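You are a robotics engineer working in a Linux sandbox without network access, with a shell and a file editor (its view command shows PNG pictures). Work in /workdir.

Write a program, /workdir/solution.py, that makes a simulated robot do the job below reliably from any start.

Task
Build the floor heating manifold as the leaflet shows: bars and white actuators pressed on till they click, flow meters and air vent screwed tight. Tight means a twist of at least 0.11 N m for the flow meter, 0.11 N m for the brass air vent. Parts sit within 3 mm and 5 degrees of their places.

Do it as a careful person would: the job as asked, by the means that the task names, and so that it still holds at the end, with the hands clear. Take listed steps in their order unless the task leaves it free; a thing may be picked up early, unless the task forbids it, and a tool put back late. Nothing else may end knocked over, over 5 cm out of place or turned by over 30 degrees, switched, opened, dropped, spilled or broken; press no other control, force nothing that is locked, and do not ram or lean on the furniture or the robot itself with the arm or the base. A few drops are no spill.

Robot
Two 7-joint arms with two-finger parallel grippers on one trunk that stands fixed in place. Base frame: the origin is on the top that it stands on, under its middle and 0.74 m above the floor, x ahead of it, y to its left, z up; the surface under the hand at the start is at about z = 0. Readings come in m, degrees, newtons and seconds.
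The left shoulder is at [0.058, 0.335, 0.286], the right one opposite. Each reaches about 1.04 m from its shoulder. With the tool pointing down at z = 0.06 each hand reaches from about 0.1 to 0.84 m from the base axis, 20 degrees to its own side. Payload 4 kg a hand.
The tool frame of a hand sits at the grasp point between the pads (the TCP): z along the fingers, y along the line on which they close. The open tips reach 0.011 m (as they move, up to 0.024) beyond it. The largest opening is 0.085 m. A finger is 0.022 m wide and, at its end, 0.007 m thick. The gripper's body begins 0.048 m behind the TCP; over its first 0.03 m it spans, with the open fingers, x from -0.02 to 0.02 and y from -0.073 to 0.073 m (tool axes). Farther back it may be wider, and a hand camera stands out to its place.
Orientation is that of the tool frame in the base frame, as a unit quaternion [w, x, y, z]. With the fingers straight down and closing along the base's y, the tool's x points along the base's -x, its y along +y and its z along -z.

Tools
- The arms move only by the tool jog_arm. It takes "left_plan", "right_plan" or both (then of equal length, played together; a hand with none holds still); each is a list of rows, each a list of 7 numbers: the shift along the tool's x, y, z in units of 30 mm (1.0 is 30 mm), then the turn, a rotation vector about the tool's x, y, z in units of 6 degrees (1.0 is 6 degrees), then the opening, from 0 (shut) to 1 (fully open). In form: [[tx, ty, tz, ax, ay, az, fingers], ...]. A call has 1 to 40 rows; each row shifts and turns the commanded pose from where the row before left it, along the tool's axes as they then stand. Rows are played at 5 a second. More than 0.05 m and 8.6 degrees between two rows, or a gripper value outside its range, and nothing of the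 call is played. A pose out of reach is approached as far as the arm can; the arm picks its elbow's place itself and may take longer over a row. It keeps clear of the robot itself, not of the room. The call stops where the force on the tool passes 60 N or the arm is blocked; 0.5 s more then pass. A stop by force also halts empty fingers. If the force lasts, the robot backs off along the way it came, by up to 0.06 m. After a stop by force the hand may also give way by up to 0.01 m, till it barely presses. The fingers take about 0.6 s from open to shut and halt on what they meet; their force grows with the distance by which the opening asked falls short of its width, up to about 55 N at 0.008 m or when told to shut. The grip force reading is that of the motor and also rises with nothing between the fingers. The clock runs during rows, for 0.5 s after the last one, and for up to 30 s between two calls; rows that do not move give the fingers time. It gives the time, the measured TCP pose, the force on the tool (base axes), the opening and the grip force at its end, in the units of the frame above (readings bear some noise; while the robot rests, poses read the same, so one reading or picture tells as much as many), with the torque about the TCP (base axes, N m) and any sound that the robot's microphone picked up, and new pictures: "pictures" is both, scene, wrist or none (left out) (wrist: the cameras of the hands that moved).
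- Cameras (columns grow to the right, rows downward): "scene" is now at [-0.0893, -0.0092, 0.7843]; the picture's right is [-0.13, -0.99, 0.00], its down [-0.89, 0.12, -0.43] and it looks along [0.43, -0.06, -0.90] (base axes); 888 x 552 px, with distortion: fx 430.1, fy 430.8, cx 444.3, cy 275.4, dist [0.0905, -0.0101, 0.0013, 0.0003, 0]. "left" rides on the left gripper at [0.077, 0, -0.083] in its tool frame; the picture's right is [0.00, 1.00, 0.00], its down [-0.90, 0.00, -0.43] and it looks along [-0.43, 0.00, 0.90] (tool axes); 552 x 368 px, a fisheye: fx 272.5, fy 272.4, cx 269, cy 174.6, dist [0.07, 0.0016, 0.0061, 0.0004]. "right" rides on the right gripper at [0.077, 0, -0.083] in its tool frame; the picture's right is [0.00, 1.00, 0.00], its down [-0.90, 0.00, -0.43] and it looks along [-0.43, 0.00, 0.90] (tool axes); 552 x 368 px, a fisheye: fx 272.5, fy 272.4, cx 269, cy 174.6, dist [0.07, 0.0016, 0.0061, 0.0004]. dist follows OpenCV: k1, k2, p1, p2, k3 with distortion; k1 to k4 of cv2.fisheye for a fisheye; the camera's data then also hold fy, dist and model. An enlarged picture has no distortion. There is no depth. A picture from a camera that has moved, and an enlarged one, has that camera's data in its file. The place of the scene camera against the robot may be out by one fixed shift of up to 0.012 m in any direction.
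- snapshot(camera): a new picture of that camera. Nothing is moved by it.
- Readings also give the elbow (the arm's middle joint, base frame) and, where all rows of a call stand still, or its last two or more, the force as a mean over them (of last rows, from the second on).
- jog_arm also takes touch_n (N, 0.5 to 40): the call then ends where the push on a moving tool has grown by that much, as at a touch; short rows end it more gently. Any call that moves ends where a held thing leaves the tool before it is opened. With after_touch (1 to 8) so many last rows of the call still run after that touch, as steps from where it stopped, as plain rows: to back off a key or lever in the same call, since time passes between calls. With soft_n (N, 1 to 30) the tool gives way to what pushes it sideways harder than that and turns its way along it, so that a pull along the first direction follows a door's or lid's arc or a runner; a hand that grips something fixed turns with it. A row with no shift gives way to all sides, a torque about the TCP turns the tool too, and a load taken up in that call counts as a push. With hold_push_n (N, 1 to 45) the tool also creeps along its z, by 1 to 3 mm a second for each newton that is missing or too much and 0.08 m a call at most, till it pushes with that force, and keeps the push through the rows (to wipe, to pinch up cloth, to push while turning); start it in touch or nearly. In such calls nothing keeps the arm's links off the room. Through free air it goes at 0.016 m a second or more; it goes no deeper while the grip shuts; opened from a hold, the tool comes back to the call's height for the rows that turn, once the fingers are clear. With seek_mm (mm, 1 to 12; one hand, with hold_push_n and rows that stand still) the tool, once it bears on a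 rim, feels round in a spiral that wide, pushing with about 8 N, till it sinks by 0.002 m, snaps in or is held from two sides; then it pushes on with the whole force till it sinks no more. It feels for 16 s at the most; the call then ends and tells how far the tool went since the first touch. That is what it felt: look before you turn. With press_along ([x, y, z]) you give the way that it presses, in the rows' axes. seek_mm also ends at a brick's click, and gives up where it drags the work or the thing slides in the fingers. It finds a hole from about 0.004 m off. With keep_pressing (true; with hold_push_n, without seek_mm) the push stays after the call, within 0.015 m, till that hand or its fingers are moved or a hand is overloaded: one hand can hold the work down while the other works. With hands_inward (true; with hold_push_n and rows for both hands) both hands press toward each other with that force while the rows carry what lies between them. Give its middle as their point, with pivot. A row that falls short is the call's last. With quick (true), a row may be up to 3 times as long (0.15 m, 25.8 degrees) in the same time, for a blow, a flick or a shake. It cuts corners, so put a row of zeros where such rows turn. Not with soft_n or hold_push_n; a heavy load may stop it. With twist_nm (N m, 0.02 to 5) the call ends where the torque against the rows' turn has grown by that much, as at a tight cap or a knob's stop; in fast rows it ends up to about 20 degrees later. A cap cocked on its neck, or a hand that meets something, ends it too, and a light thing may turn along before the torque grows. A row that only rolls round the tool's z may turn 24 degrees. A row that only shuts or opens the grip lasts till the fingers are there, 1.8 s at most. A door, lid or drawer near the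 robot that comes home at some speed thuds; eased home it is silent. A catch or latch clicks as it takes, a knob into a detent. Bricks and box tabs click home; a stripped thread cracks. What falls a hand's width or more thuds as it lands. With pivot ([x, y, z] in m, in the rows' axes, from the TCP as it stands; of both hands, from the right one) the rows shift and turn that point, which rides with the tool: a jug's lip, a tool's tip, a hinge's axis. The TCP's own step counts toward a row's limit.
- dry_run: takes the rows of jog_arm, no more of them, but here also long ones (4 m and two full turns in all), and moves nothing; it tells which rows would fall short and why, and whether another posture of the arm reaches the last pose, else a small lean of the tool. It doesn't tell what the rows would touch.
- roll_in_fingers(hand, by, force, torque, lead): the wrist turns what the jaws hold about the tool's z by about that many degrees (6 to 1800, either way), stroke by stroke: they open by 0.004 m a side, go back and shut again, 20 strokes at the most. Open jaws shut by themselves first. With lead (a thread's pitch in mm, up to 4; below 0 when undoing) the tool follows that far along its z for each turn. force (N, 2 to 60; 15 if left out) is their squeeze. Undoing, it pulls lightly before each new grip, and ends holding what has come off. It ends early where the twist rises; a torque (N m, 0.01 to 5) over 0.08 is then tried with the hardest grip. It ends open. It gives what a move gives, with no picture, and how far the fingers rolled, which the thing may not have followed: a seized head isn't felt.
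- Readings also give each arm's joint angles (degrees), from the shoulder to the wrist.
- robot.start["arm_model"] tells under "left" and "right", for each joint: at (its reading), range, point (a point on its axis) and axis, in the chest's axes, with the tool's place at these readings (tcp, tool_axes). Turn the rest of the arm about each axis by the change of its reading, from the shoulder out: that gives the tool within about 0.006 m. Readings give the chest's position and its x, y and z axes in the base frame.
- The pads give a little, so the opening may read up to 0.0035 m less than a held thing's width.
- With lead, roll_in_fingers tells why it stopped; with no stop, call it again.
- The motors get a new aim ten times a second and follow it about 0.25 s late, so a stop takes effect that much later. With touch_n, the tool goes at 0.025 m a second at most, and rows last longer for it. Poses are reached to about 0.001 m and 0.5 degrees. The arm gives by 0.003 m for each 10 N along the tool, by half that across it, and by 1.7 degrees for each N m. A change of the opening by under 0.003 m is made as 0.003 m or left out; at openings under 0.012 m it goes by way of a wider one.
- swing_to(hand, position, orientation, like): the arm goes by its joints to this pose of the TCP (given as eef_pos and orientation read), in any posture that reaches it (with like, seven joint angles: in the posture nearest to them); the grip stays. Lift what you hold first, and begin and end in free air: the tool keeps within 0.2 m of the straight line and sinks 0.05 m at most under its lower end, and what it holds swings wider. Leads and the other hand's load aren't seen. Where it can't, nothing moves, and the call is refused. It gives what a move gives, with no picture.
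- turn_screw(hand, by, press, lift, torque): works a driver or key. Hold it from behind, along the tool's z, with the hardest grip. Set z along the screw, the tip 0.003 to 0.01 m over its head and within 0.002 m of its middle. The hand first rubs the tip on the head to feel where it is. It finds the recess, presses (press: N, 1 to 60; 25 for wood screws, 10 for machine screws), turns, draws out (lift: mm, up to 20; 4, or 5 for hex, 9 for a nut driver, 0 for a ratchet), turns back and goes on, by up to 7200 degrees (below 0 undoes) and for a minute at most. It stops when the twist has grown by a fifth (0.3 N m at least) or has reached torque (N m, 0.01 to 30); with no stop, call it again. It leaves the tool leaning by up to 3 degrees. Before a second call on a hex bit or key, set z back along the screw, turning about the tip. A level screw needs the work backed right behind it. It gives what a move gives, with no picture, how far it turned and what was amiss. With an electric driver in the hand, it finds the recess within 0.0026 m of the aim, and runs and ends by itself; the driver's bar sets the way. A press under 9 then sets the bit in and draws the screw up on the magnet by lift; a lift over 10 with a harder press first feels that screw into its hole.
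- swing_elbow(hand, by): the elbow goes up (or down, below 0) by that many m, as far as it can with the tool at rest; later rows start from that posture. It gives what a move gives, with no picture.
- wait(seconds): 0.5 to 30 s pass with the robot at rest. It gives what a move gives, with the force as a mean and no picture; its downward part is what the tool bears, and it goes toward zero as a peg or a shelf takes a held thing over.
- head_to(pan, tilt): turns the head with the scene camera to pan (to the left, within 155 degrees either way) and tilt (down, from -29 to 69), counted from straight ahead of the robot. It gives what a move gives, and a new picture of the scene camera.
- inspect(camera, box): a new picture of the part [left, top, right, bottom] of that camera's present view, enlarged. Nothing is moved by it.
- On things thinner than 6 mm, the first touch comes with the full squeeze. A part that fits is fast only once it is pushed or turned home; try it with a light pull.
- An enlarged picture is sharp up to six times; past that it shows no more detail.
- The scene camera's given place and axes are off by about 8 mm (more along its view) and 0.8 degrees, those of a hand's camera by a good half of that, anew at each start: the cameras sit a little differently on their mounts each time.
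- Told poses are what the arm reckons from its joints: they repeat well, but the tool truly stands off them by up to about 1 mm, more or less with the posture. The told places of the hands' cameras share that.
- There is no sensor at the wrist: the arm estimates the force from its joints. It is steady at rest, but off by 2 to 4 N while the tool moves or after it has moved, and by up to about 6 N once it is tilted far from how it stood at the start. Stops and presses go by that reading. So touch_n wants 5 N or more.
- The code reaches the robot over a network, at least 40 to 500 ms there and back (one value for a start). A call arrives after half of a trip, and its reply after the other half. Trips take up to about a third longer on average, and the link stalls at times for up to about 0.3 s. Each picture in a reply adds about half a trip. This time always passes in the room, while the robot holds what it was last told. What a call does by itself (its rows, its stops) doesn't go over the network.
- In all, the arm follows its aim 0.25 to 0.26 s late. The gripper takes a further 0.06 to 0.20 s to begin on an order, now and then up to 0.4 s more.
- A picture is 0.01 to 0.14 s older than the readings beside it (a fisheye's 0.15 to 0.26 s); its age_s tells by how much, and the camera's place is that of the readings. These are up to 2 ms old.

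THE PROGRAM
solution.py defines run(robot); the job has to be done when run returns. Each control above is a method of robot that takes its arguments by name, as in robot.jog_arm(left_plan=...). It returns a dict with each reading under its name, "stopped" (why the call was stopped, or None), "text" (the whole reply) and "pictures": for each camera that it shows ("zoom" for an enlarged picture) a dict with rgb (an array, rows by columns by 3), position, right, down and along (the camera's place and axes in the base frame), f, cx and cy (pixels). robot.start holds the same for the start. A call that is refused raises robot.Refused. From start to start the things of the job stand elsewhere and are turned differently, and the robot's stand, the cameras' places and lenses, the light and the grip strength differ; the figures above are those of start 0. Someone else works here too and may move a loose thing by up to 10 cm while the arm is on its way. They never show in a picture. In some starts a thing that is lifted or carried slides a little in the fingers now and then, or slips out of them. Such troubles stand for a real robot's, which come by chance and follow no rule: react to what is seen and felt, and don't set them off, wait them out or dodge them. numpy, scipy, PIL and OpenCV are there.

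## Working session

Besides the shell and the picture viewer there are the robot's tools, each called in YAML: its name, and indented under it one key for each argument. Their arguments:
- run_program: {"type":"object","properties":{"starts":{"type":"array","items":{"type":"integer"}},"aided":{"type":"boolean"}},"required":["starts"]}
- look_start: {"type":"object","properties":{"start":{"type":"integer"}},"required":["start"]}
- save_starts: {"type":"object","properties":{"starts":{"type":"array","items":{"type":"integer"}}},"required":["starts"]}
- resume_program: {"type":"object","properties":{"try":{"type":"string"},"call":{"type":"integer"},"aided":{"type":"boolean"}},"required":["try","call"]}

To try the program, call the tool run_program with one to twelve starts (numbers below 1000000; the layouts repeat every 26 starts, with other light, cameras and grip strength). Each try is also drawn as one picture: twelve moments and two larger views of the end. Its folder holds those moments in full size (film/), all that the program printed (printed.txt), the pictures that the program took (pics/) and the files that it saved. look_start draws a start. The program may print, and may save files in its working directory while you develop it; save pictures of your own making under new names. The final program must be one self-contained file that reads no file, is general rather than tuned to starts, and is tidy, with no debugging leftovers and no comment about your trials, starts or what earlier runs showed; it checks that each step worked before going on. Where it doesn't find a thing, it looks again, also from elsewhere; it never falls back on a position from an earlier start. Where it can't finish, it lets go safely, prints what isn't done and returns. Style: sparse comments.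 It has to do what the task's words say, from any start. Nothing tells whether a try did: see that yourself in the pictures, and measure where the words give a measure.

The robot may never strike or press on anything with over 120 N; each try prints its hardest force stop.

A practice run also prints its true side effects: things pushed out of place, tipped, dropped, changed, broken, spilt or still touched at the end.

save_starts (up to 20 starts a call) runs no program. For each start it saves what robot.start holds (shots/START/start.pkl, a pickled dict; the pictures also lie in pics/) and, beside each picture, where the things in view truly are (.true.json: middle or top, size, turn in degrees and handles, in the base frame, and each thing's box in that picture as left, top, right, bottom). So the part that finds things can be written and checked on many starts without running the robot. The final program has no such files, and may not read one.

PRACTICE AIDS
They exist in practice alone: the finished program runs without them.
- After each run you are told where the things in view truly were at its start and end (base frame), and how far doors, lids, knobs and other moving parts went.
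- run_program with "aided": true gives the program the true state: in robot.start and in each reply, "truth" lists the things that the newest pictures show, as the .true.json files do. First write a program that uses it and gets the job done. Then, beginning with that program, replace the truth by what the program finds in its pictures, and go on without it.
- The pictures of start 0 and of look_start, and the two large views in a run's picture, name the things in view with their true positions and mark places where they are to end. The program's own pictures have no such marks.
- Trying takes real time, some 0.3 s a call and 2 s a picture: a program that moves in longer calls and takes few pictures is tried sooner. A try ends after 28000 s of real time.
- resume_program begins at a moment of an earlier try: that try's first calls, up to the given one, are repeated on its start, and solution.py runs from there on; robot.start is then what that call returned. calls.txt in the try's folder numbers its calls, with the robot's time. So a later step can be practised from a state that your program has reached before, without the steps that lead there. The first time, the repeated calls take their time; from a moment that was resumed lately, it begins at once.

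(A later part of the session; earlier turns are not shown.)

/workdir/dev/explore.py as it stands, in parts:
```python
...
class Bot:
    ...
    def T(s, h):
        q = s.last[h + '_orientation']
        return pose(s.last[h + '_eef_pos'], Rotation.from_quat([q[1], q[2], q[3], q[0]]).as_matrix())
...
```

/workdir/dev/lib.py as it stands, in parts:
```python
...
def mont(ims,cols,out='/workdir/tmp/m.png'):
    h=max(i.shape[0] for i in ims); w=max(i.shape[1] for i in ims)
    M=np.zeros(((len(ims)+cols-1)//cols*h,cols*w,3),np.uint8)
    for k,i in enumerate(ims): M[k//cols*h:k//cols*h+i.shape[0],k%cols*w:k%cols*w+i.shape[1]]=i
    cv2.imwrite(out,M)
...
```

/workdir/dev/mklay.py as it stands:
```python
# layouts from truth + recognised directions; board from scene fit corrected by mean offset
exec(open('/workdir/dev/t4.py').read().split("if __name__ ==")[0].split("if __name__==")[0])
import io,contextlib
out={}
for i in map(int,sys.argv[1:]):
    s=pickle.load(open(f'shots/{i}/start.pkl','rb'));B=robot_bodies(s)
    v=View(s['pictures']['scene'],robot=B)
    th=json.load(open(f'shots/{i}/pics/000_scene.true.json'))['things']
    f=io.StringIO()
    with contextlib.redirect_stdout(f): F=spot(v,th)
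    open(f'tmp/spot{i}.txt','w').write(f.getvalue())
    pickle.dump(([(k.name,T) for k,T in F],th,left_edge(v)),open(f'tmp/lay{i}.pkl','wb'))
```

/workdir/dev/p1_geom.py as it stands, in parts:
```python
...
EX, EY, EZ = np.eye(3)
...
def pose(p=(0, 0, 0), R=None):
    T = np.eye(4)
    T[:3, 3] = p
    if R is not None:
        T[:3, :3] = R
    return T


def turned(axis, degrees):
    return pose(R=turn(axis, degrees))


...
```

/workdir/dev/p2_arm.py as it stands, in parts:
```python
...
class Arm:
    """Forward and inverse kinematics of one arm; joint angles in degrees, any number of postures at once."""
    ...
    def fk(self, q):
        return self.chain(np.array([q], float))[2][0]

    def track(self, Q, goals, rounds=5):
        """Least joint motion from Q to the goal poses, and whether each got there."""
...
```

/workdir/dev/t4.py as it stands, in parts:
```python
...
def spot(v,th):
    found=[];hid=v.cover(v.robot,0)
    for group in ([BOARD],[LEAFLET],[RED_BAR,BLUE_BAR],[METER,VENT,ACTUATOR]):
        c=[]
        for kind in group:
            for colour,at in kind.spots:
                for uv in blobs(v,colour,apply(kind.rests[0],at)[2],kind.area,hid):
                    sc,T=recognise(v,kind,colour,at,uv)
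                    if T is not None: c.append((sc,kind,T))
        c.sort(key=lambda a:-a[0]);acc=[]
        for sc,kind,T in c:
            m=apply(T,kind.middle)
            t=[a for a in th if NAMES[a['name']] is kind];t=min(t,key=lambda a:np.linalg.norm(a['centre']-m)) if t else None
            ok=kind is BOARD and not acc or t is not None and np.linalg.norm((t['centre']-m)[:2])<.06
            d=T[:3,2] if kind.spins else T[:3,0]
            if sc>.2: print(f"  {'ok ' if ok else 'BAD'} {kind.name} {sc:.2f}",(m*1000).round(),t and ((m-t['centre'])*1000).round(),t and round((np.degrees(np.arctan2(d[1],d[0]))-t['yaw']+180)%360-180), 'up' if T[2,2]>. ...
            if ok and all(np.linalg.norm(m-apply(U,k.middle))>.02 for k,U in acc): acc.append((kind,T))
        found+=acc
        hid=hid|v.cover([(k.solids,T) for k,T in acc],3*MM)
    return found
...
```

```bash
cd /workdir && cat dev/exp3.py; cat runs/009_start0/printed.txt | cut -c1-330 | head -120
```

```text
def tell(b,name,P,rad=.05):
    b.zoom('scene',P,rad,name); print('   truth',[(t['centre'],t['yaw'],t['tilt']) for t in b.shots[-1]['truth'] if name in t['name'] and np.linalg.norm(np.array(t['centre'])-P)<.08],np.round(P,4))
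def run(robot):
    b=Bot(robot)
    try:
        B='right';G=b.T(B)
        print(robot.start['text'])
        b.fingers(B,0)
        for k in range(12):
            r=b.call('jog_arm',**{B+'_plan':[[0,0,0,0,0,.5,0]]*2+[[0,0,0,0,0,0,0]]*3});b.report(B,'turn',G,r)
            tell(b,'meter',G[:3,3],.05)
        print(r['text'])
    finally:
        b.save()
[[-1.     0.001 -0.002 -0.015]
 [ 0.001  1.    -0.01  -0.001]
 [ 0.002 -0.01  -1.     0.007]
 [ 0.     0.     0.     1.   ]]
1 121.6 right go [314.1  -6.1 236. ] err [ 0.5  0.5 -1.2] [0. 0. 0.] [  21   10   -2  130  -69   43 -148] F [0.6, -1.3, -3.1] M [-0.16, 0.32, 0.18] w 0.0301 55.1 
refused it found no way there; nothing moved [  20.7   10.5   -2.3  130.   -68.8   43.3 -148.5] [ 44.  23.   0. 111.  -0.  47.  46.]
3 134.5 right swing dq 0.2 [341.9 -60.8 148.8] err [-0.1  0.1  0.2] [0.  0.2 0.2] [ 43  22   0 111   0  46  46] F [0.3, 0.2, -3.7] M [-0.01, 0.05, 0.18] w 0.0301 55.0 
4 135.5 right go [341.6 -60.7  93.9] err [-0.  -0.2  0.1] [ 0.2 -0.2 -0.4] [ 43  29   0 114   0  37  46] F [0.2, -1.2, -3.7] M [0.11, 0.12, 0.16] w 0.0301 55.1 
   truth [([0.341, -0.071, 0.088], -90.0, 0)] [ 0.3418 -0.0607  0.059 ]
6 138.1 right go [342.1 -60.4  60. ] err [ 0.3  0.3 -4. ] [ 0.2 -0.1 -0. ] [ 43  33  -1 116   0  31  46] F [4.1, 1.8, -4.0] M [-0.18, 0.74, 0.39] w 0.0301 54.8 stopped in row 8 (right hand): the force on the tool changed by as much as was asked
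7 155.1 right seek [342.  -60.3  59.5] err [ 0.4  0.2 -0.5] [0.  0.2 0.6] [ 42  33  -2 116   2  31  44] F [1.5, 1.3, 5.7] M [0.19, 0.02, 1.3] w 0.0301 54.5  the right tool went since the first touch: [-0.0001, 0.0001, -0.0004]
8 156.9 right fingers [342.  -60.3  59.6] err [ 0.  -0.  -0.1] [-0.  -0.2 -0. ] [ 42  33  -2 116   2  31  44] F [0.4, -1.6, 1.1] M [0.14, 0.15, 0.24] w 0.0504 0.1 
9 158.4 right go [339.8 -63.1 176.6] err [-2.4 -1.9  2.4] [-0.1  0.1  1.4] [ 41  20  -4 109   2  51  43] F [1.8, -0.6, -0.8] M [-0.08, 0.17, 0.07] w 0.0504 0.0 
   truth [([0.342, -0.071, 0.053], -90.0, 0)] [ 0.3418 -0.0607  0.059 ]
11 161.5 right swing dq 7.4 [ 329.8 -360.5  280.1] err [-0.2  0.5 -0.1] [0.1 0.2 0.1] [  1  -3   8 115   0  68   6] F [-1.3, 0.0, -0.1] M [-0.04, 0.05, 0.22] w 0.0504 0.1 
12 162.5 left fingers [330.2 300.4 279.6] err [-0.  -0.1  0. ] [0. 0. 0.] [ 13  -3   6 115   0  68  -6] F [0.0, -2.3, 0.2] M [0.29, -0.03, -0.07] w 0.0452 0.0 
13 170.6 left swing dq 0.9 [172.1  -3.9 148.2] err [-0.3  0.3 -0.1] [0.3 0.1 0.1] [  75   23    1  112    4   53 -152] F [-0.5, -0.8, 1.5] M [0.2, -0.02, -0.05] w 0.0452 0.0 
14 171.8 left go [170.7  -7.6  67.7] err [ 0.9 -0.1  0.2] [-0.2  0.1  0.1] [  77   32    2  116    5   38 -154] F [-1.5, -1.2, 0.3] M [0.26, -0.11, 0.05] w 0.0452 0.1 
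15 174.0 left go [173.1  -4.7  32.1] err [-0.3  1.5 -4.1] [-0.7 -0.2 -0.1] [  77   36    3  118    5   31 -154] F [0.7, -1.3, 10.4] M [0.1, -0.35, 0.14] w 0.0461 2.0 
16 175.2 left fingers [171.7  -3.7  29.1] err [ 0.2 -1.6  3. ] [ 0.6 -0.1  0.2] [  76   37    2  118    5   31 -154] F [0.0, 0.1, 5.3] M [0.31, 0.1, 0.0] w 0.0248 55.0 
17 177.8 left go [171.7  -4.4 178.9] err [-0.7  0.2  0.1] [-0.1  0.1 -0.2] [  75   20    1  109    4   58 -152] F [-0.3, -2.8, -1.3] M [0.4, -0.01, 0.02] w 0.0248 54.6 
19 183.9 left swing dq 0.5 [330.    1.5 217.8] err [0.5 0.  0.4] [-0.1 -0.2  0. ] [ 22  15   0 130 -74  43 -52] F [1.3, -2.3, 0.5] M [0.22, 0.26, -0.01] w 0.0248 54.3 
20 184.9 right fingers [ 330.1 -360.1  279.9] err [-0.  -0.1  0. ] [0. 0. 0.] [  1  -3   7 115   0  68   6] F [-1.4, 0.1, -0.2] M [-0.05, 0.05, 0.22] w 0.0403 0.0 
21 189.2 right swing dq 1.9 [329.8 -92.8 292.4] err [0.3 0.2 0. ] [-0.2  0.3 -0.2] [  6   3   2 125 -53  62 -63] F [1.2, -0.7, 1.5] M [-0.34, 0.16, 0.17] w 0.0403 0.1 
23 190.3 right go [330.1 -56.6 257.9] err [-0.9 -0.1  0. ] [ 0.  -0.3  0.1] [ 10   8  -2 128 -61  53 -58] F [1.3, -2.0, 3.2] M [-0.28, 0.03, 0.35] w 0.0403 0.0 
24 192.1 right go [329.9 -36.  235.4] err [0.4 0.1 0.5] [ 0.  -0.3  0.1] [ 12  12  -4 130 -66  47 -54] F [0.6, 1.4, 0.7] M [-0.4, 0.13, 0.2] w 0.0403 0.1 
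25 193.3 right fingers [330.  -36.2 235.3] err [ 0.2 -0.1 -0.1] [-0.   0.5  0.1] [ 12  11  -4 130 -66  47 -56] F [0.8, 1.4, 0.0] M [-0.16, 0.18, 0.44] w 0.016 55.2 
   truth [([0.33, -0.022, 0.22], 84.0, 44)] [ 0.33   -0.0198  0.2198]
27 194.6 left fingers [329.9   1.1 218.7] err [ 0.1 -0.   0.1] [0. 0. 0.] [ 22  15   0 130 -73  44 -52] F [1.6, -2.5, 0.8] M [0.23, 0.33, -0.22] w 0.0452 0.0 
28 196.0 left go [330.4  58.4 274.8] err [ 0.7  0.4 -0.2] [-0.1  0.1 -0. ] [ 16   6   6 127 -58  56 -62] F [0.8, -0.9, 1.2] M [0.21, 0.22, -0.11] w 0.0452 0.1 
31 200.0 left swing dq 6.9 [330.2 299.6 280.1] err [ 0.2  0.4 -0.1] [ 0.1  0.1 -0. ] [ 13  -3   6 115   0  68  -7] F [-0.4, -2.4, 0.9] M [0.43, -0.01, -0.05] w 0.0452 0.2 
32 207.4 right swing dq 2.5 [341.8 -26.6 196.5] err [ 0.1 -0.1  0.5] [-0.  -0.2 -0. ] [ 45  21  -2 102   1  57  42] F [1.1, -1.0, -1.4] M [-0.05, 0.19, 0.02] w 0.016 55.4 
33 208.6 right go [342.  -27.2 135.2] err [-0.5  0.1 -0.2] [0.1 0.2 0.1] [ 45  26  -3 108   2  46  42] F [1.8, -0.8, 1.2] M [0.15, 0.37, 0.21] w 0.016 54.5 
   truth [([0.342, -0.026, 0.114], -95.0, 1)] [ 0.3419 -0.0267  0.094 ]
35 210.2 right go [341.9 -25.9 123.7] err [ 0.8  0.  -9.7] [0.1 0.2 0.1] [ 45  28  -3 108   2  44  41] F [2.1, 0.4, 1.2] M [-0.06, 0.36, 0.26] w 0.016 55.0 stopped in row 5 (right hand): the force on the tool changed by as much as was asked
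   truth [([0.342, -0.025, 0.103], -94.0, 0)] [ 0.3419 -0.0267  0.094 ]
37 219.3 right seek [340.9 -25.1 124.2] err [ 1.6 -1.  -7.2] [-0.5 -0.2 -0. ] [ 45  28  -3 108   3  44  40] F [5.1, -2.2, 3.5] M [0.22, 0.89, 0.17] w 0.016 54.5 stopped in row 3 (right hand): it sank and bears again, or is held from two sides the right tool went since the first touch: [-0.0012, 0.001, 0.0004]
   truth [([0.341, -0.024, 0.103], -94.0, 1)] [ 0.3419 -0.0267  0.094 ]
39 270.1 right roll [341.1 -25.5 120.3] err [ 1.2 -0.8 -3.3] [   0.9   -1.4 -179.4] [  74   31   37  110  -24   47 -115] F [1.1, 1.4, 1.4] M [-0.42, 0.22, 0.07] w 0.0239 0.1  fingers rolled: 720.0 strokes: 5
   truth [([0.342, -0.025, 0.099], -96.0, 0)] [ 0.3419 -0.0267  0.094 ]
41 324.6 right roll [341.8 -25.4 118.6] err [ 1.3 -0.1 -1.6] [ -1.    0.4 114.9] [ 64  29  22 109 -14  44 -59] F [-1.0, -1.1, 0.0] M [0.07, -0.02, 0.12] w 0.0245 0.1 the twist at the wrist rose to the torque asked for fingers rolled: 530.0 strokes: 5
   truth [([0.342, -0.025, 0.096], 89.0, 0)] [ 0.3419 -0.0267  0.094 ]
43 325.7 right fingers [341.8 -25.4 118.6] err [0. 0. 0.] [0. 0. 0.] [ 64  29  22 109 -14  44 -59] F [-1.1, -1.0, -0.1] M [0.06, -0.04, 0.12] w 0.0373 0.1 
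44 326.9 right go [342.  -25.5 199.3] err [ 0.2  0.  -0.7] [0.  0.1 0.1] [ 66  22  24 103  -9  58 -63] F [-0.8, 0.4, 0.9] M [-0.02, 0.01, 0.11] w 0.0373 0.0 
   truth [([0.342, -0.025, 0.096], 89.0, 0)] [ 0.3419 -0.0267  0.094 ]
46 331.3 right swing dq 0.5 [ 330.5 -360.1  280.1] err [ 0.5  0.1 -0.1] [0.  0.1 0.1] [ -6  -3   1 115   0  68   6] F [2.6, -0.1, 1.4] M [0.06, 0.64, 0.08] w 0.0373 0.1 
47 332.3 left fingers [330.1 299.5 280. ] err [-0.1 -0.  -0. ] [0. 0. 0.] [ 13  -3   6 115   0  68  -7] F [-0.7, -2.5, 0.5] M [0.44, -0.06, -0.02] w 0.0511 0.0 
48 340.8 left swing dq 0.2 [230.5 158.7 146.6] err [-0.2 -0.6 -0.1] [ 0.1  0.1 -0. ] [ 46   6   0 137   2  36 146] F [-1.3, -1.3, 0.5] M [0.3, -0.03, 0.04] w 0.0511 0.0 
49 341.9 left go [229.7 160.4  66. ] err [-0.4  0.8  0.5] [-0.1 -0.2 -0.1] [ 47  21   1 144   5  13 142] F [-1.7, -1.4, 0.2] M [0.25, -0.17, 0.05] w 0.0511 0.1 
50 346.7 left go [230.5 159.7  26.9] err [ 0.   0.3 -0.4] [-0.1  0.3 -0. ] [ 16  38 -41 145  82  25  61] F [-0.9, -1.9, -1.2] M [0.34, -0.05, 0.07] w 0.0511 0.1 
51 347.9 left fingers [230.1 159.2  26.8] err [ 0.3 -0.6  0.1] [ 0.1 -0.4 -0. ] [ 17  38 -41 145  84  25  59] F [0.4, -2.5, -1.2] M [0.28, -0.08, 0.04] w 0.0288 54.6 
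52 350.5 left go [230.  160.1 177.2] err [ 0.3  0.9 -0.4] [ 0.   0.1 -0. ] [-27  21 -90 132  30  51 111] F [-2.8, -2.0, -1.5] M [0.37, -0.33, 0.02] w 0.0288 54.2 
refused it found no way there; nothing moved [-27.3  21.3 -89.9 131.9  30.1  50.7 110.7] [ -7.  19. -36. 128. -66.  32. -59.]
55 362.9 left swing dq 1.8 [330.5  -0.5 217.4] err [0.3 0.5 0. ] [ 0.1 -0.2  0. ] [ -6  19 -35 128 -67  32 -58] F [0.7, -0.8, -0.3] M [0.08, 0.2, -0.13] w 0.0288 55.6 
56 363.9 right fingers [ 330.1 -360.   279.9] err [-0.5 -0.1  0.1] [0. 0. 0.] [ -6  -3   1 115   0  68   6] F [2.3, -0.1, 1.3] M [0.16, 0.46, 0.15] w 0.0461 0.0 
57 368.4 right swing dq 4.5 [330.2 -93.9 293.3] err [ 0.4 -0.2 -0.4] [ 0.1 -0.  -0.1] [ -1   3  -4 125 -53  62 -63] F [0.3, 0.4, -0.4] M [-0.13, 0.06, 0.08] w 0.0464 0.1 
59 369.5 right go [329.7 -57.6 257.5] err [0.1 0.3 0.6] [-0.3 -0.1  0.1] [  8   8  -4 128 -60  53 -59] F [-0.4, -1.3, 2.3] M [-0.31, 0.09, 0.14] w 0.0461 0.1 
60 371.3 right go [329.5 -36.5 236.5] err [0.  0.5 0.4] [ 0.1 -0.1 -0.2] [ 10  11  -6 130 -65  47 -55] F [0.4, -2.1, 0.3] M [-0.1, 0.14, 0.19] w 0.0461 0.0 
61 373.1 right fingers [330.  -36.8 236.8] err [ 0.  -0.5 -0.4] [0.1 0.1 0. ] [ 10  11  -6 130 -65  47 -55] F [1.1, -2.1, 1.0] M [-0.19, 0.18, 0.13] w 0.0308 54.8 
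   truth [([0.33, -0.02, 0.219], 89.0, 45)] [ 0.33   -0.0198  0.2198]
63 374.3 left fingers [330.2  -0.6 217.4] err [0. 0. 0.] [0. 0. 0.] [ -6  19 -35 128 -67  32 -58] F [0.7, -0.9, 0.8] M [0.12, 0.23, -0.07] w 0.0511 0.1 
64 375.7 left go [329.9  56.3 274.4] err [-0.4 -0.6 -0.5] [-0.2 -0.  -0. ] [-15   8 -29 126 -56  51 -65] F [-0.9, 0.0, 1.2] M [-0.04, 0.07, 0.06] w 0.0511 0.2 
67 379.8 left swing dq 3.4 [330.4 300.3 280.4] err [ 0.4 -0.3 -0.4] [-0.2  0.  -0.1] [  3  -3  -3 114   0  68  -6] F [-1.3, -2.5, -0.5] M [0.26, -0.22, 0.16] w 0.0511 0.0 
68 388.0 right swing dq 4.3 [ 341.3 -176.6  197.7] err [ 0.1 -0.1  0.3] [0.  0.  0.3] [ 25  10  -4 118   1  52  60] F [0.3, 2.3, 0.8] M [-0.43, 0.24, 0.11] w 0.0308 54.9 
69 389.2 right go [ 341.2 -176.6  135.5] err [ 0.1 -0.2  0.5] [-0.2  0.  -0.4] [ 27  17  -2 124   1  39  61] F [0.6, 1.4, 0.7] M [-0.23, 0.2, 0.11] w 0.0308 54.7 
   truth [([0.341, -0.176, 0.111], -91.0, 0)] [ 0.3414 -0.1767  0.094 ]
71 390.9 right go [ 341.8 -177.5  125.8] err [ -0.8   0.5 -10.8] [ 0.3 -0.  -0.2] [ 27  18  -2 124   1  38  61] F [0.1, 2.6, 1.3] M [-0.42, 0.31, 0.24] w 0.0308 54.4 stopped in row 5 (right hand): the force on the tool changed by as much as was asked
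   truth [([0.342, -0.177, 0.101], -90.0, 0)] [ 0.3414 -0.1767  0.094 ]
73 408.2 right seek [ 342.  -179.6  124.6] err [-2.9  0.7 -6.6] [ 0.   1.1 -0. ] [ 24  18  -3 125   0  36  63] F [1.8, 5.3, 5.9] M [-0.23, 0.45, 0.06] w 0.0308 54.6  the right tool went since the first touch: [0.0001, -0.0019, -0.0009]
   truth [([0.342, -0.178, 0.1], -90.0, 1)] [ 0.3414 -0.1767  0.094 ]
75 460.7 right roll [ 341.6 -178.3  121.8] err [-1.6  0.3 -3.8] [  -1.5   -1.  -179.4] [ 66  23  49 127 -28  40 -87] F [1.7, 0.9, 0.0] M [-0.11, 0.34, 0.21] w 0.0452 0.2  fingers rolled: 720.0 strokes: 5
   truth [([0.342, -0.177, 0.098], -92.0, 0)] [ 0.3414 -0.1767  0.094 ]
77 519.5 right roll [ 341.6 -177.6  119.2] err [-0.9  0.3 -1.2] [  0.5   1.4 111.1] [ 54  20  33 127 -19  36 -28] F [1.7, 0.0, 1.1] M [-0.06, 0.26, 0.03] w 0.0452 0.0 the twist at the wrist rose to the torque asked for fingers rolled: 519.0 strokes: 6
   truth [([0.342, -0.177, 0.095], 95.0, 0)] [ 0.3414 -0.1767  0.094 ]
79 520.9 right fingers [ 341.6 -177.6  119.1] err [-0.   0.   0.1] [0. 0. 0.] [ 54  20  33 127 -19  36 -28] F [1.8, 0.0, 1.3] M [-0.05, 0.27, 0.03] w 0.0419 0.0 
80 522.1 right go [ 341.6 -178.4  199.6] err [ 0.3  0.7 -0.5] [ 0.  -0.  -0.1] [ 60  10  37 120  -8  52 -39] F [0.5, 0.7, -0.8] M [-0.25, 0.12, 0.09] w 0.0419 0.1 
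   truth [([0.342, -0.177, 0.095], 95.0, 0)] [ 0.3414 -0.1767  0.094 ]
82 526.0 right swing dq 3.8 [ 329.8 -360.   279.8] err [-0.2  0.   0.2] [ 0.1 -0.   0.3] [ -3  -3   4 115   0  68   6] F [1.3, 0.9, -0.9] M [-0.1, 0.43, 0.11] w 0.0419 0.0 
83 527.0 right fingers [ 329.9 -360.   279.8] err [ 0.1 -0.   0. ] [-0.1 -0.1 -0.3] [ -3  -3   4 115   0  68   6] F [1.7, 0.9, -0.7] M [-0.12, 0.48, 0.14] w 0.0599 0.2 
84 529.2 right swing dq 1.2 [ 332.8 -431.   151.5] err [-0.2  0.   0.5] [-0.1 -0.1  0.3] [-19  12   1 127   0  41  25] F [-1.3, -1.1, 1.8] M [0.16, 0.1, 0.14] w 0.0599 0.0 
85 530.4 right go [ 333.4 -431.1   71.9] err [0.4 0.2 0.1] [-0.1 -0.1 -0.2] [-20  24   1 133  -1  23  26] F [0.6, 0.2, 0.5] M [-0.24, 0.25, 0.13] w 0.0599 0.0 
86 532.6 right go [ 333.3 -430.6   32.3] err [ 0.4 -0.3 -0.3] [ 0.3  0.1 -0.2] [-21  31   0 135  -1  14  27] F [0.8, 1.6, 1.3] M [-0.22, 0.22, 0.25] w 0.0599 0.2 
87 534.3 right fingers [ 333.  -430.4   32.5] err [-0.3 -0.2 -0.2] [0. 0. 0.] [-21  31   0 135  -1  14  27] F [0.3, 1.8, 1.6] M [-0.23, 0.19, 0.24] w 0.04 54.4 
88 536.9 right go [ 332.3 -429.7  182.6] err [-0.6 -0.8 -0.1] [0. 0. 0.] [-20   8   0 124   0  48  26] F [0.5, -0.6, 1.3] M [0.06, 0.29, 0.13] w 0.04 54.7 
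90 543.9 right swing dq 2.8 [330.    2.  218.4] err [-0.4  0.   0.4] [-0.  -0.  -0.3] [ 20  15  -3 129 -73  42 -52] F [2.1, 0.2, -1.1] M [0.05, 0.41, 0.28] w 0.04 54.7 
91 545.2 left fingers [330.3 300.1 280.2] err [ 0.1  0.  -0. ] [0. 0. 0.] [  3  -3  -3 114   0  68  -6] F [-1.3, -2.8, -0.5] M [0.3, -0.21, 0.14] w 0.0553 0.1 
92 548.9 left swing dq 2.1 [329.6  93.8 293.4] err [ 0.3 -0.4 -0.4] [-0.1  0.2  0.3] [  2   3  -2 125 -53  62 -63] F [-0.6, -1.3, 1.5] M [0.24, 0.14, 0.03] w 0.0553 0.0 
94 550.0 left go [329.6  57.5 258.3] err [-0.6 -0.4  0.1] [ 0.2 -0.3 -0.3] [  6   8  -6 128 -60  53 -59] F [1.0, -1.5, 1.2] M [0.28, 0.3, -0.1] w 0.0553 0.0 
95 551.8 left go [330.1  36.3 236.4] err [-0.1  0.1  0.6] [-0.3  0.2  0. ] [  9  11  -8 130 -65  46 -56] F [-0.1, -0.6, 1.4] M [0.09, 0.13, 0.03] w 0.0553 0.1 
96 553.5 left fingers [329.9  36.7 236.1] err [ 0.5 -0.2 -0.1] [ 0.1  0.  -0.1] [  8  11  -8 130 -65  46 -56] F [-0.9, 0.2, 2.1] M [0.03, 0.07, -0.01] w 0.04 54.7 
   truth [([0.33, 0.02, 0.218], -90.0, 45)] [0.33   0.0198 0.2198]
98 554.8 right fingers [330.3   1.8 218.3] err [-0.   0.1 -0. ] [0. 0. 0.] [ 20  15  -3 129 -73  42 -52] F [1.6, 0.2, -0.2] M [-0.02, 0.38, 0.18] w 0.0599 0.0 
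99 556.4 right go [329.6 -56.1 275.2] err [ 0.6  0.6 -1.2] [ 0.1  0.1 -0. ] [ 14   6   3 126 -58  55 -62] F [1.2, 0.4, 0.3] M [-0.22, 0.41, 0.14] w 0.0599 0.2 
102 561.0 right swing dq 10.3 [ 329.8 -360.6  279.7] err [-0.2  0.6  0.3] [0.  0.  0.1] [  4  -3  10 115   1  68   6] F [1.5, 0.0, -0.2] M [0.03, 0.39, 0.08] w 0.0599 0.2 
103 567.6 left swing dq 1.4 [247.9 -74.7 198.3] err [-0.2  0.1 -0.3] [-0.1  0.2  0.1] [64 25 -1 96  0 59 25] F [0.6, -2.0, -0.4] M [0.51, 0.17, 0.04] w 0.04 54.5 
104 568.8 left go [248.4 -74.8 135.7] err [-0.1 -0.4  0.3] [-0.  -0.5 -0. ] [ 64  30  -2 101   1  50  24] F [-2.2, -2.4, 0.7] M [0.47, -0.18, -0.01] w 0.04 54.9 
   truth [([0.248, -0.075, 0.111], 90.0, 1)] [ 0.248  -0.0749  0.094 ]
106 570.8 left go [248.  -75.1 117.8] err [ 0.2 -0.  -2.8] [-0.1 -0.1  0.1] [ 64  32  -2 102   1  46  24] F [-2.4, -1.8, 1.4] M [0.4, -0.28, 0.06] w 0.04 54.4 stopped in row 5 (left hand): the force on the tool changed by as much as was asked
   truth [([0.248, -0.076, 0.094], 90.0, 1)] [ 0.248  -0.0749  0.094 ]
108 579.3 left seek [248.  -73.7 116. ] err [-1.2  0.   2. ] [-0.6  2.5  0.5] [ 61  31  -4 105   0  43  26] F [-0.9, -1.4, 1.0] M [0.33, -0.04, 0.04] w 0.04 54.7 stopped in row 3 (left hand): it sank and bears again, or is held from two sides the left tool went since the first touch: [-0.0001, 0.0014, -0.0016] heard: snap
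   truth [([0.248, -0.075, 0.092], 89.0, 0)] [ 0.248  -0.0749  0.094 ]
110 580.6 left fingers [248.1 -73.7 115.9] err [-0.  -0.1  0.1] [0. 0. 0.] [ 61  31  -4 105   0  43  26] F [-0.7, -1.7, 0.7] M [0.34, -0.06, 0.05] w 0.0524 0.2 
111 581.8 left go [248.1 -73.8 196.6] err [ 0.1  0.  -0.7] [ 0.2 -0.   0. ] [60 24 -5 98  0 56 26] F [-0.3, -1.5, -1.3] M [0.21, -0.08, -0.02] w 0.0524 0.1 
   truth [([0.248, -0.075, 0.092], 89.0, 0)] [ 0.248  -0.0749  0.094 ]
113 585.2 left swing dq 6.3 [329.9 300.6 279.7] err [-0.1 -0.6  0.3] [-0.2  0.2 -0.3] [ 12  -3   6 115   0  68  -6] F [-0.6, -2.2, -0.7] M [0.3, -0.08, -0.02] w 0.0524 0.0 
```

```bash
cd /workdir && cut -c1-260 runs/011_start0/printed.txt | head -60; python3 - <<'E'
import pickle,numpy as np
log,shots=pickle.load(open('runs/009_start0/data.pkl','rb'))
for i in (5,38,40,107):
    print(log[i][0],{k:(v if not isinstance(v,list) else len(v)) for k,v in log[i][1].items()});print(log[i][2]['text']);print([k for k in log[i][2]]);print()
s=pickle.load(open('shots/0/start.pkl','rb'));print(s['arm_model']['left']['range']);print({k:v for k,v in s['pictures']['left'].items() if k!='rgb'})
print({k:v for k,v in shots[3].items() if k not in('rgb','tools','truth')})
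E
```

```text
time_s: 325.1
left_eef_pos: [0.3306, 0.3002, 0.2795]
left_orientation: [0.0, 1.0, -0.001, -0.002]
left_wrist_force: [0.2, -3.0, -1.7]
left_mean force: [0.1, -3.01, -1.68]
left_ft_torque: [0.31, 0.08, -0.07]
left_grip_width: 0.0452
left_gripper_force: 0.0
left_joint angles: [12.1, -2.7, 5.8, 114.6, 0.3, 68.3, -6.3]
left_elbow: [0.042, 0.3391, 0.706]
right_eef_pos: [0.3421, -0.0256, 0.1179]
right_orientation: [0.002, 0.978, -0.211, 0.005]
right_wrist_force: [-0.2, 0.9, -1.3]
right_mean force: [-0.2, 0.94, -1.28]
right_ft_torque: [-0.16, 0.09, 0.03]
right_grip_width: 0.0239
right_gripper_force: 0.1
right_joint angles: [61.3, 28.8, 19.4, 109.0, -12.4, 44.1, -59.6]
right_elbow: [0.163, -0.1531, 0.6531]
chest position: [-0.0, -0.0001, 0.2858]
chest axes: [[1.0, 0.0, 0.0], [0.0, 1.0, 0.0], [0.0, 0.0, 1.0]]
head pan, tilt: [-7.4, 64.3]
fingers rolled: 530.0
strokes: 5
stopped: the twist at the wrist rose to the torque asked for
1 326.3 right fingers [342.1 -25.6 117.9] err [0. 0. 0.] [0. 0. 0.] [ 61  29  19 109 -12  44 -60] F [-0.1, 1.0, -1.3] M [-0.18, 0.1, 0.03] w 0.016 53.8 
2 327.9 right turn [342.1 -25.7 117.9] err [0.  0.1 0. ] [-0.  -0.   5.8] [ 62  29  21 109 -13  44 -64] F [0.1, 0.4, 1.1] M [-0.18, 0.22, 0.38] w 0.016 54.8 
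   truth [([0.342, -0.025, 0.095], 87.0, 0)] [ 0.3421 -0.0256  0.1179]
4 329.7 right turn [341.7 -25.4 117.9] err [-0.4 -0.  -0. ] [-0.1 -0.  11.5] [ 64  29  22 109 -14  44 -69] F [-1.0, 0.4, 1.2] M [-0.15, 0.16, 0.35] w 0.0157 54.8 
   truth [([0.342, -0.025, 0.095], 87.0, 0)] [ 0.3421 -0.0256  0.1179]
6 331.4 right turn [342.  -25.6 117.9] err [-0.1  0.  -0. ] [-0.2  0.  17.2] [ 64  29  24 109 -15  45 -74] F [0.5, -1.1, 1.5] M [-0.11, 0.05, 0.39] w 0.016 55.0 
   truth [([0.342, -0.025, 0.095], 87.0, 0)] [ 0.3421 -0.0256  0.1179]
8 333.2 right turn [341.7 -25.3 117.9] err [-0.5 -0.1 -0. ] [-0.2  0.1 23.6] [ 66  30  26 109 -17  45 -79] F [3.2, -0.9, 0.1] M [0.04, 0.54, 0.52] w 0.016 54.1 
   truth [([0.342, -0.025, 0.095], 87.0, 0)] [ 0.3421 -0.0256  0.1179]
10 334.9 right turn [341.7 -25.3 117.9] err [-0.5 -0.1 -0. ] [-0.3  0.  29.8] [ 67  30  27 109 -18  46 -84] F [1.1, 1.2, 1.6] M [-0.18, 0.29, 0.33] w 0.016 54.8 
   truth [([0.342, -0.025, 0.095], 87.0, 0)] [ 0.3421 -0.0256  0.1179]
12 336.6 right turn [342.  -25.7 117.9] err [-0.   0.1 -0. ] [-0.1 -0.1 35.4] [ 68  30  29 109 -19  46 -89] F [1.3, -0.9, 0.6] M [-0.04, 0.45, 0.4] w 0.0157 54.7 
   truth [([0.342, -0.025, 0.095], 87.0, 0)] [ 0.3421 -0.0256  0.1179]
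14 338.4 right turn [341.7 -25.1 117.9] err [-0.6 -0.3 -0. ] [-0.2  0.1 41.6] [ 69  30  30 109 -20  46 -94] F [1.9, -1.0, 1.1] M [0.13, 0.49, 0.51] w 0.016 54.8 
   truth [([0.342, -0.025, 0.095], 87.0, 0)] [ 0.3421 -0.0256  0.1179]
16 340.1 right turn [341.8 -25.1 117.9] err [-0.5 -0.3 -0. ] [-0.2 -0.2 47.5] [ 70  31  32 109 -21  46 -98] F [0.8, 1.0, 0.7] M [0.05, 0.43, 0.42] w 0.016 54.3 
   truth [([0.342, -0.025, 0.095], 87.0, 0)] [ 0.3421 -0.0256  0.1179]
18 341.9 right turn [341.7 -24.7 118.1] err [-0.7 -0.7 -0.2] [-0.3 -0.1 53.7] [  71   31   34  109  -22   47 -104] F [0.7, 1.4, -0.1] M [0.03, 0.64, 0.29] w 0.0157 54.9 
   truth [([0.342, -0.025, 0.095], 87.0, 0)] [ 0.3421 -0.0256  0.1179]
20 343.6 right turn [341.8 -25.2 118.1] err [-0.4 -0.2 -0.2] [-0.4  0.1 59.3] [  72   31   35  109  -23   47 -108] F [0.8, -0.8, 1.5] M [-0.08, 0.26, 0.39] w 0.0157 54.5 
   truth [([0.342, -0.025, 0.095], 87.0, 0)] [ 0.3421 -0.0256  0.1179]
22 345.4 right turn [341.8 -24.8 118.1] err [-0.6 -0.6 -0.2] [-0.3  0.2 65.8] [  73   32   37  109  -24   48 -114] F [0.3, -0.1, 0.5] M [-0.13, 0.14, 0.5] w 0.016 55.0 
   truth [([0.342, -0.025, 0.095], 87.0, 0)] [ 0.3421 -0.0256  0.1179]
24 347.1 right turn [341.9 -24.5 118.1] err [-0.6 -0.9 -0.2] [-0.2 -0.2 71.7] [  74   32   38  109  -26   48 -118] F [2.8, 2.3, -0.5] M [-0.13, 0.41, 0.32] w 0.016 54.8 
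   truth [([0.342, -0.025, 0.095], 87.0, 0)] [ 0.3421 -0.0256  0.1179]
time_s: 347.1
left_eef_pos: [0.3306, 0.3002, 0.2795]
left_orientation: [0.0, 1.0, -0.001, -0.002]
left_wrist_force: [0.2, -3.1, -1.8]
left_mean force: [0.09, -3.03, -1.7]
left_ft_torque: [0.32, 0.07, -0.06]
left_grip_width: 0.0452
left_gripper_force: 0.0
left_joint angles: [12.1, -2.7, 5.8, 114.6, 0.3, 68.3, -6.3]
left_elbow: [0.042, 0.3391, 0.706]
jog_arm {'right_plan': 8, 'touch_n': 8}
time_s: 138.1
left_eef_pos: [0.3302, 0.3004, 0.2796]
left_orientation: [-0.001, 1.0, -0.003, -0.002]
left_wrist_force: [0.1, -2.1, 0.0]
left_ft_torque: [0.27, 0.0, -0.08]
left_grip_width: 0.0504
left_gripper_force: 0.1
left_joint angles: [12.8, -2.7, 6.4, 114.6, 0.4, 68.4, -6.2]
left_elbow: [0.0419, 0.3403, 0.706]
right_eef_pos: [0.3421, -0.0604, 0.06]
right_orientation: [-0.001, 0.708, 0.706, -0.002]
right_wrist_force: [4.1, 1.8, -4.0]
right_ft_torque: [-0.18, 0.74, 0.39]
right_grip_width: 0.0301
right_gripper_force: 54.8
right_joint angles: [42.9, 33.0, -0.7, 115.9, 0.5, 31.3, 45.8]
right_elbow: [0.2309, -0.178, 0.6388]
right joints allow a turn about the tool's z of: [290.0, -190.0]
chest position: [-0.0, -0.0001, 0.2858]
chest axes: [[1.0, 0.0, 0.0], [0.0, 1.0, 0.0], [0.0, 0.0, 1.0]]
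head pan, tilt: [-7.4, 64.3]
stopped in row 8 (right hand): the force on the tool changed by as much as was asked; the commanded pose now lies on the row's line, as far along as the tool got
['stopped', 'text', 'time_s', 'left_eef_pos', 'left_orientation', 'left_wrist_force', 'left_ft_torque', 'left_grip_width', 'left_gripper_force', 'left_joint angles', 'left_elbow', 'right_eef_pos', 'right_orientation', 'right_wrist_force', 'right_ft_torque', 'right_grip_width', 'right_gripper_force', 'right_joint angles', 'right_elbow', "right joints allow a turn about the tool's z of", 'chest position', 'chest axes', 'head pan, tilt', 'stopped in row 8 (right hand)', 'truth']

roll_in_fingers {'hand': 'right', 'by': 720, 'torque': 0.16, 'lead': 1.5, 'force': 25}
time_s: 270.1
left_eef_pos: [0.3301, 0.2995, 0.28]
left_orientation: [-0.001, 1.0, 0.0, 0.001]
left_wrist_force: [-0.5, -2.4, 0.7]
left_mean force: [-0.49, -2.44, 0.62]
left_ft_torque: [0.41, -0.05, -0.04]
left_grip_width: 0.0452
left_gripper_force: 0.0
left_joint angles: [13.1, -3.0, 6.5, 114.8, 0.5, 68.1, -6.9]
left_elbow: [0.0399, 0.34, 0.706]
right_eef_pos: [0.3411, -0.0255, 0.1203]
right_orientation: [0.002, -0.702, 0.712, -0.009]
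right_wrist_force: [1.1, 1.4, 1.4]
right_mean force: [1.67, 1.41, 1.34]
right_ft_torque: [-0.42, 0.22, 0.07]
right_grip_width: 0.0239
right_gripper_force: 0.1
right_joint angles: [73.7, 31.1, 36.9, 109.5, -23.6, 47.0, -115.3]
right_elbow: [0.1281, -0.1199, 0.644]
chest position: [-0.0, -0.0001, 0.2858]
chest axes: [[1.0, 0.0, 0.0], [0.0, 1.0, 0.0], [0.0, 0.0, 1.0]]
head pan, tilt: [-7.4, 64.3]
fingers rolled: 720.0
strokes: 5
['stopped', 'text', 'time_s', 'left_eef_pos', 'left_orientation', 'left_wrist_force', 'left_mean force', 'left_ft_torque', 'left_grip_width', 'left_gripper_force', 'left_joint angles', 'left_elbow', 'right_eef_pos', 'right_orientation', 'right_wrist_force', 'right_mean force', 'right_ft_torque', 'right_grip_width', 'right_gripper_force', 'right_joint angles', 'right_elbow', 'chest position', 'chest axes', 'head pan, tilt', 'fingers rolled', 'strokes', 'truth']

roll_in_fingers {'hand': 'right', 'by': 720, 'torque': 0.16, 'lead': 1.5, 'force': 25}
time_s: 324.6
left_eef_pos: [0.3302, 0.2995, 0.28]
left_orientation: [-0.001, 1.0, 0.0, 0.001]
left_wrist_force: [-0.4, -2.6, 0.5]
left_mean force: [-0.53, -2.57, 0.56]
left_ft_torque: [0.46, -0.01, -0.03]
left_grip_width: 0.0452
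left_gripper_force: 0.0
left_joint angles: [13.1, -3.0, 6.4, 114.8, 0.5, 68.1, -6.9]
left_elbow: [0.0399, 0.34, 0.706]
right_eef_pos: [0.3418, -0.0254, 0.1186]
right_orientation: [0.003, 0.976, -0.217, 0.007]
right_wrist_force: [-1.0, -1.1, 0.0]
right_mean force: [-1.23, -1.09, -0.06]
right_ft_torque: [0.07, -0.02, 0.12]
right_grip_width: 0.0245
right_gripper_force: 0.1
right_joint angles: [63.6, 29.0, 22.2, 109.1, -13.8, 44.4, -59.2]
right_elbow: [0.1567, -0.1481, 0.653]
chest position: [-0.0, -0.0001, 0.2858]
chest axes: [[1.0, 0.0, 0.0], [0.0, 1.0, 0.0], [0.0, 0.0, 1.0]]
head pan, tilt: [-7.4, 64.3]
fingers rolled: 530.0
strokes: 5
stopped: the twist at the wrist rose to the torque asked for
['stopped', 'text', 'time_s', 'left_eef_pos', 'left_orientation', 'left_wrist_force', 'left_mean force', 'left_ft_torque', 'left_grip_width', 'left_gripper_force', 'left_joint angles', 'left_elbow', 'right_eef_pos', 'right_orientation', 'right_wrist_force', 'right_mean force', 'right_ft_torque', 'right_grip_width', 'right_gripper_force', 'right_joint angles', 'right_elbow', 'chest position', 'chest axes', 'head pan, tilt', 'fingers rolled', 'strokes', 'truth']

jog_arm {'left_plan': 3, 'hold_push_n': 45, 'seek_mm': 3}
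time_s: 579.3
left_eef_pos: [0.248, -0.0737, 0.116]
left_orientation: [-0.019, -0.703, 0.711, -0.012]
left_wrist_force: [-0.9, -1.4, 1.0]
left_mean force: [-2.89, -0.32, 10.52]
left_ft_torque: [0.33, -0.04, 0.04]
left_grip_width: 0.04
left_gripper_force: 54.7
left_joint angles: [61.2, 30.6, -3.7, 104.8, 0.5, 42.7, 25.9]
left_elbow: [0.1679, 0.145, 0.6481]
right_eef_pos: [0.3299, -0.3599, 0.2799]
right_orientation: [0.0, 1.0, -0.001, 0.0]
right_wrist_force: [1.3, -0.1, 0.0]
right_mean force: [1.32, -0.01, -0.01]
right_ft_torque: [-0.03, 0.31, 0.1]
right_grip_width: 0.0599
right_gripper_force: 0.0
right_joint angles: [4.0, -3.1, 10.0, 114.8, 0.6, 68.2, 5.7]
right_elbow: [0.0392, -0.337, 0.7061]
left joints allow a turn about the tool's z of: [210.0, -250.0]
the left tool went since the first touch: [-0.0001, 0.0014, -0.0016]
chest position: [-0.0, -0.0001, 0.2858]
chest axes: [[1.0, 0.0, 0.0], [0.0, 1.0, 0.0], [0.0, 0.0, 1.0]]
head pan, tilt: [-7.4, 64.3]
heard: snap
stopped in row 3 (left hand): it sank and bears again, or is held from two sides; the commanded pose is now the measured one
['stopped', 'text', 'time_s', 'left_eef_pos', 'left_orientation', 'left_wrist_force', 'left_mean force', 'left_ft_torque', 'left_grip_width', 'left_gripper_force', 'left_joint angles', 'left_elbow', 'right_eef_pos', 'right_orientation', 'right_wrist_force', 'right_mean force', 'right_ft_torque', 'right_grip_width', 'right_gripper_force', 'right_joint angles', 'right_elbow', "left joints allow a turn about the tool's z of", 'the left tool went since the first touch', 'chest position', 'chest axes', 'head pan, tilt', 'heard', 'stopped in row 3 (left hand)', 'truth']

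[[-175.0, 175.0], [-126.0, 126.0], [-175.0, 175.0], [2.0, 145.0], [-175.0, 175.0], [-117.0, 117.0], [-175.0, 175.0]]
{'position': array([0.2642, 0.5269, 0.4491]), 'right': array([ 5.0e-04,  1.0e+00, -1.6e-03]), 'down': array([9.031e-01, 2.000e-04, 4.295e-01]), 'along': array([ 0.4295, -0.0016, -0.9031]), 'f': 272.5, 'cx': 269.0, 'cy': 174.6, 'fy': 272.4, 'dist': array([0.07  , 0.0016, 0.0061, 0.0004]), 'model': 'fisheye', 'age_s': 0.25}
{'position': array([ 0.3302, -0.2071,  0.2975]), 'right': array([-1.    , -0.0058,  0.0021]), 'down': array([0.    , 0.3389, 0.9409]), 'along': array([-0.0061,  0.9408, -0.3389]), 'f': 1071.6, 'cx': 282.2, 'cy': 328.7, 'age_s': 0.224, 'cam': 'right', 'tag': 'preB', 'widths': {'left': 0.0248, 'right': 0.0403}, 'box': [200, 95, 335, 229], 'P': array([ 0.33     , -0.0212132,  0.2212132])}
```

```bash
cd /workdir && sed -i "s/t=\[a for a in th if NAMES\[a\['name'\]\] is kind\]/t=[a for a in th if NAMES.get(a['name']) is kind]/" dev/t4.py && python3 dev/mklay.py 10 11 12 && python3 - <<'E'
import pickle,numpy as np
for i in range(26):
    F,th,e=pickle.load(open(f'/workdir/tmp/lay{i}.pkl','rb'));s=pickle.load(open(f'/workdir/shots/{i}/start.pkl','rb'))
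    b=[T for n,T in F if n=='board']
    print(i,round(e,2),'board',b and b[0][:2,3].round(2),'n',len(F),len(th),'R',s['right_eef_pos'],'L',s['left_eef_pos'],[(t['centre'],t['size']) for t in th if 'pliers' in t['name']])
E
```

```text
0 0.55 board [ 0.28 -0.07] n 12 10 R [0.3741, 0.0421, 0.3511] L [0.3406, 0.5261, 0.3671] []
1 0.54 board [ 0.3  -0.08] n 11 10 R [0.3733, 0.0486, 0.3038] L [0.4074, 0.4762, 0.2937] []
2 0.51 board [ 0.3  -0.09] n 11 10 R [0.3767, 0.0048, 0.2893] L [0.3473, 0.5224, 0.3646] []
3 0.45 board [ 0.3  -0.17] n 10 10 R [0.4408, -0.1295, 0.2621] L [0.4134, 0.2016, 0.3303] []
4 0.66 board [0.29 0.04] n 12 10 R [0.3755, 0.0216, 0.3656] L [0.3888, 0.4902, 0.3413] []
5 0.36 board [ 0.24 -0.24] n 11 10 R [0.4959, -0.2223, 0.31] L [0.42, 0.1867, 0.3382] []
6 0.44 board [ 0.3  -0.18] n 10 10 R [0.3646, -0.0921, 0.3408] L [0.4764, 0.4078, 0.3257] []
7 0.43 board [ 0.29 -0.17] n 10 10 R [0.4574, -0.0481, 0.3627] L [0.5206, 0.3502, 0.2733] []
8 0.42 board [ 0.27 -0.17] n 9 10 R [0.4492, -0.0992, 0.2763] L [0.4035, 0.2206, 0.3206] []
9 0.43 board [ 0.31 -0.18] n 12 10 R [0.3761, -0.0093, 0.3157] L [0.4474, 0.4129, 0.2992] []
10 0.45 board [ 0.28 -0.17] n 8 9 R [0.4818, -0.549, 0.2723] L [0.4363, 0.3232, 0.3525] [([0.66, -0.611, 0.008], [0.243, 0.058, 0.017])]
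11 0.55 board [ 0.3  -0.07] n 12 10 R [0.3757, 0.023, 0.3059] L [0.3868, 0.4406, 0.3049] []
12 0.42 board [ 0.28 -0.18] n 9 10 R [0.4568, -0.0532, 0.2788] L [0.4931, 0.3906, 0.3365] []
13 0.43 board [ 0.29 -0.19] n 10 10 R [0.451, -0.0889, 0.3037] L [0.4538, 0.2986, 0.3202] []
14 0.64 board [0.3  0.02] n 10 10 R [0.3736, 0.046, 0.2658] L [0.4271, 0.4667, 0.2644] []
15 0.45 board [ 0.29 -0.17] n 9 10 R [0.4309, -0.158, 0.3253] L [0.4264, 0.1724, 0.3119] []
16 0.4 board [ 0.25 -0.22] n 12 10 R [0.4507, -0.0921, 0.267] L [0.525, 0.3259, 0.2619] []
17 0.55 board [ 0.31 -0.07] n 12 10 R [0.3754, -0.0257, 0.325] L [0.4876, 0.3797, 0.3026] []
18 0.36 board [ 0.28 -0.24] n 9 10 R [0.4304, -0.1619, 0.346] L [0.4255, 0.1724, 0.35] []
19 0.43 board [ 0.29 -0.18] n 10 10 R [0.4486, -0.102, 0.2819] L [0.4884, 0.2384, 0.3135] []
20 0.67 board [0.24 0.08] n 11 10 R [0.3768, 0.0023, 0.3348] L [0.4835, 0.5048, 0.2723] []
21 0.44 board [ 0.29 -0.17] n 9 10 R [0.3644, -0.0935, 0.3601] L [0.4066, 0.2146, 0.365] []
22 0.41 board [ 0.28 -0.2 ] n 9 10 R [0.4573, -0.2941, 0.3096] L [0.4454, 0.1137, 0.3323] []
23 0.44 board [ 0.27 -0.17] n 9 10 R [0.452, -0.0851, 0.2839] L [0.3862, 0.251, 0.3219] []
24 0.7 board [0.27 0.07] n 10 10 R [0.3742, 0.0374, 0.2885] L [0.416, 0.5692, 0.3312] []
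25 0.42 board [ 0.27 -0.18] n 9 10 R [0.4544, -0.0695, 0.28] L [0.5341, 0.3984, 0.3135] []
```

```bash
cd /workdir && python3 - <<'E'
exec(open('dev/lib.py').read())
mont([cv2.imread(f'shots/{i}/pics/000_scene.png') for i in (24,10,5,20)],2)
s=pickle.load(open('shots/0/start.pkl','rb'));a=Arm(s['arm_model']['right'],pose(s['chest position']))
Q=np.array([[45,28,-3,108,3,44,40.]]);T=a.fk(Q[0])
for k in range(1,13):
    Q,ok=a.track(Q,T@turned(EZ,15*k))
print(Q,ok)
E
```

```text
[[  78.74   33.47   46.09  109.28  -30.29   50.07 -107.54]] [ True]
```

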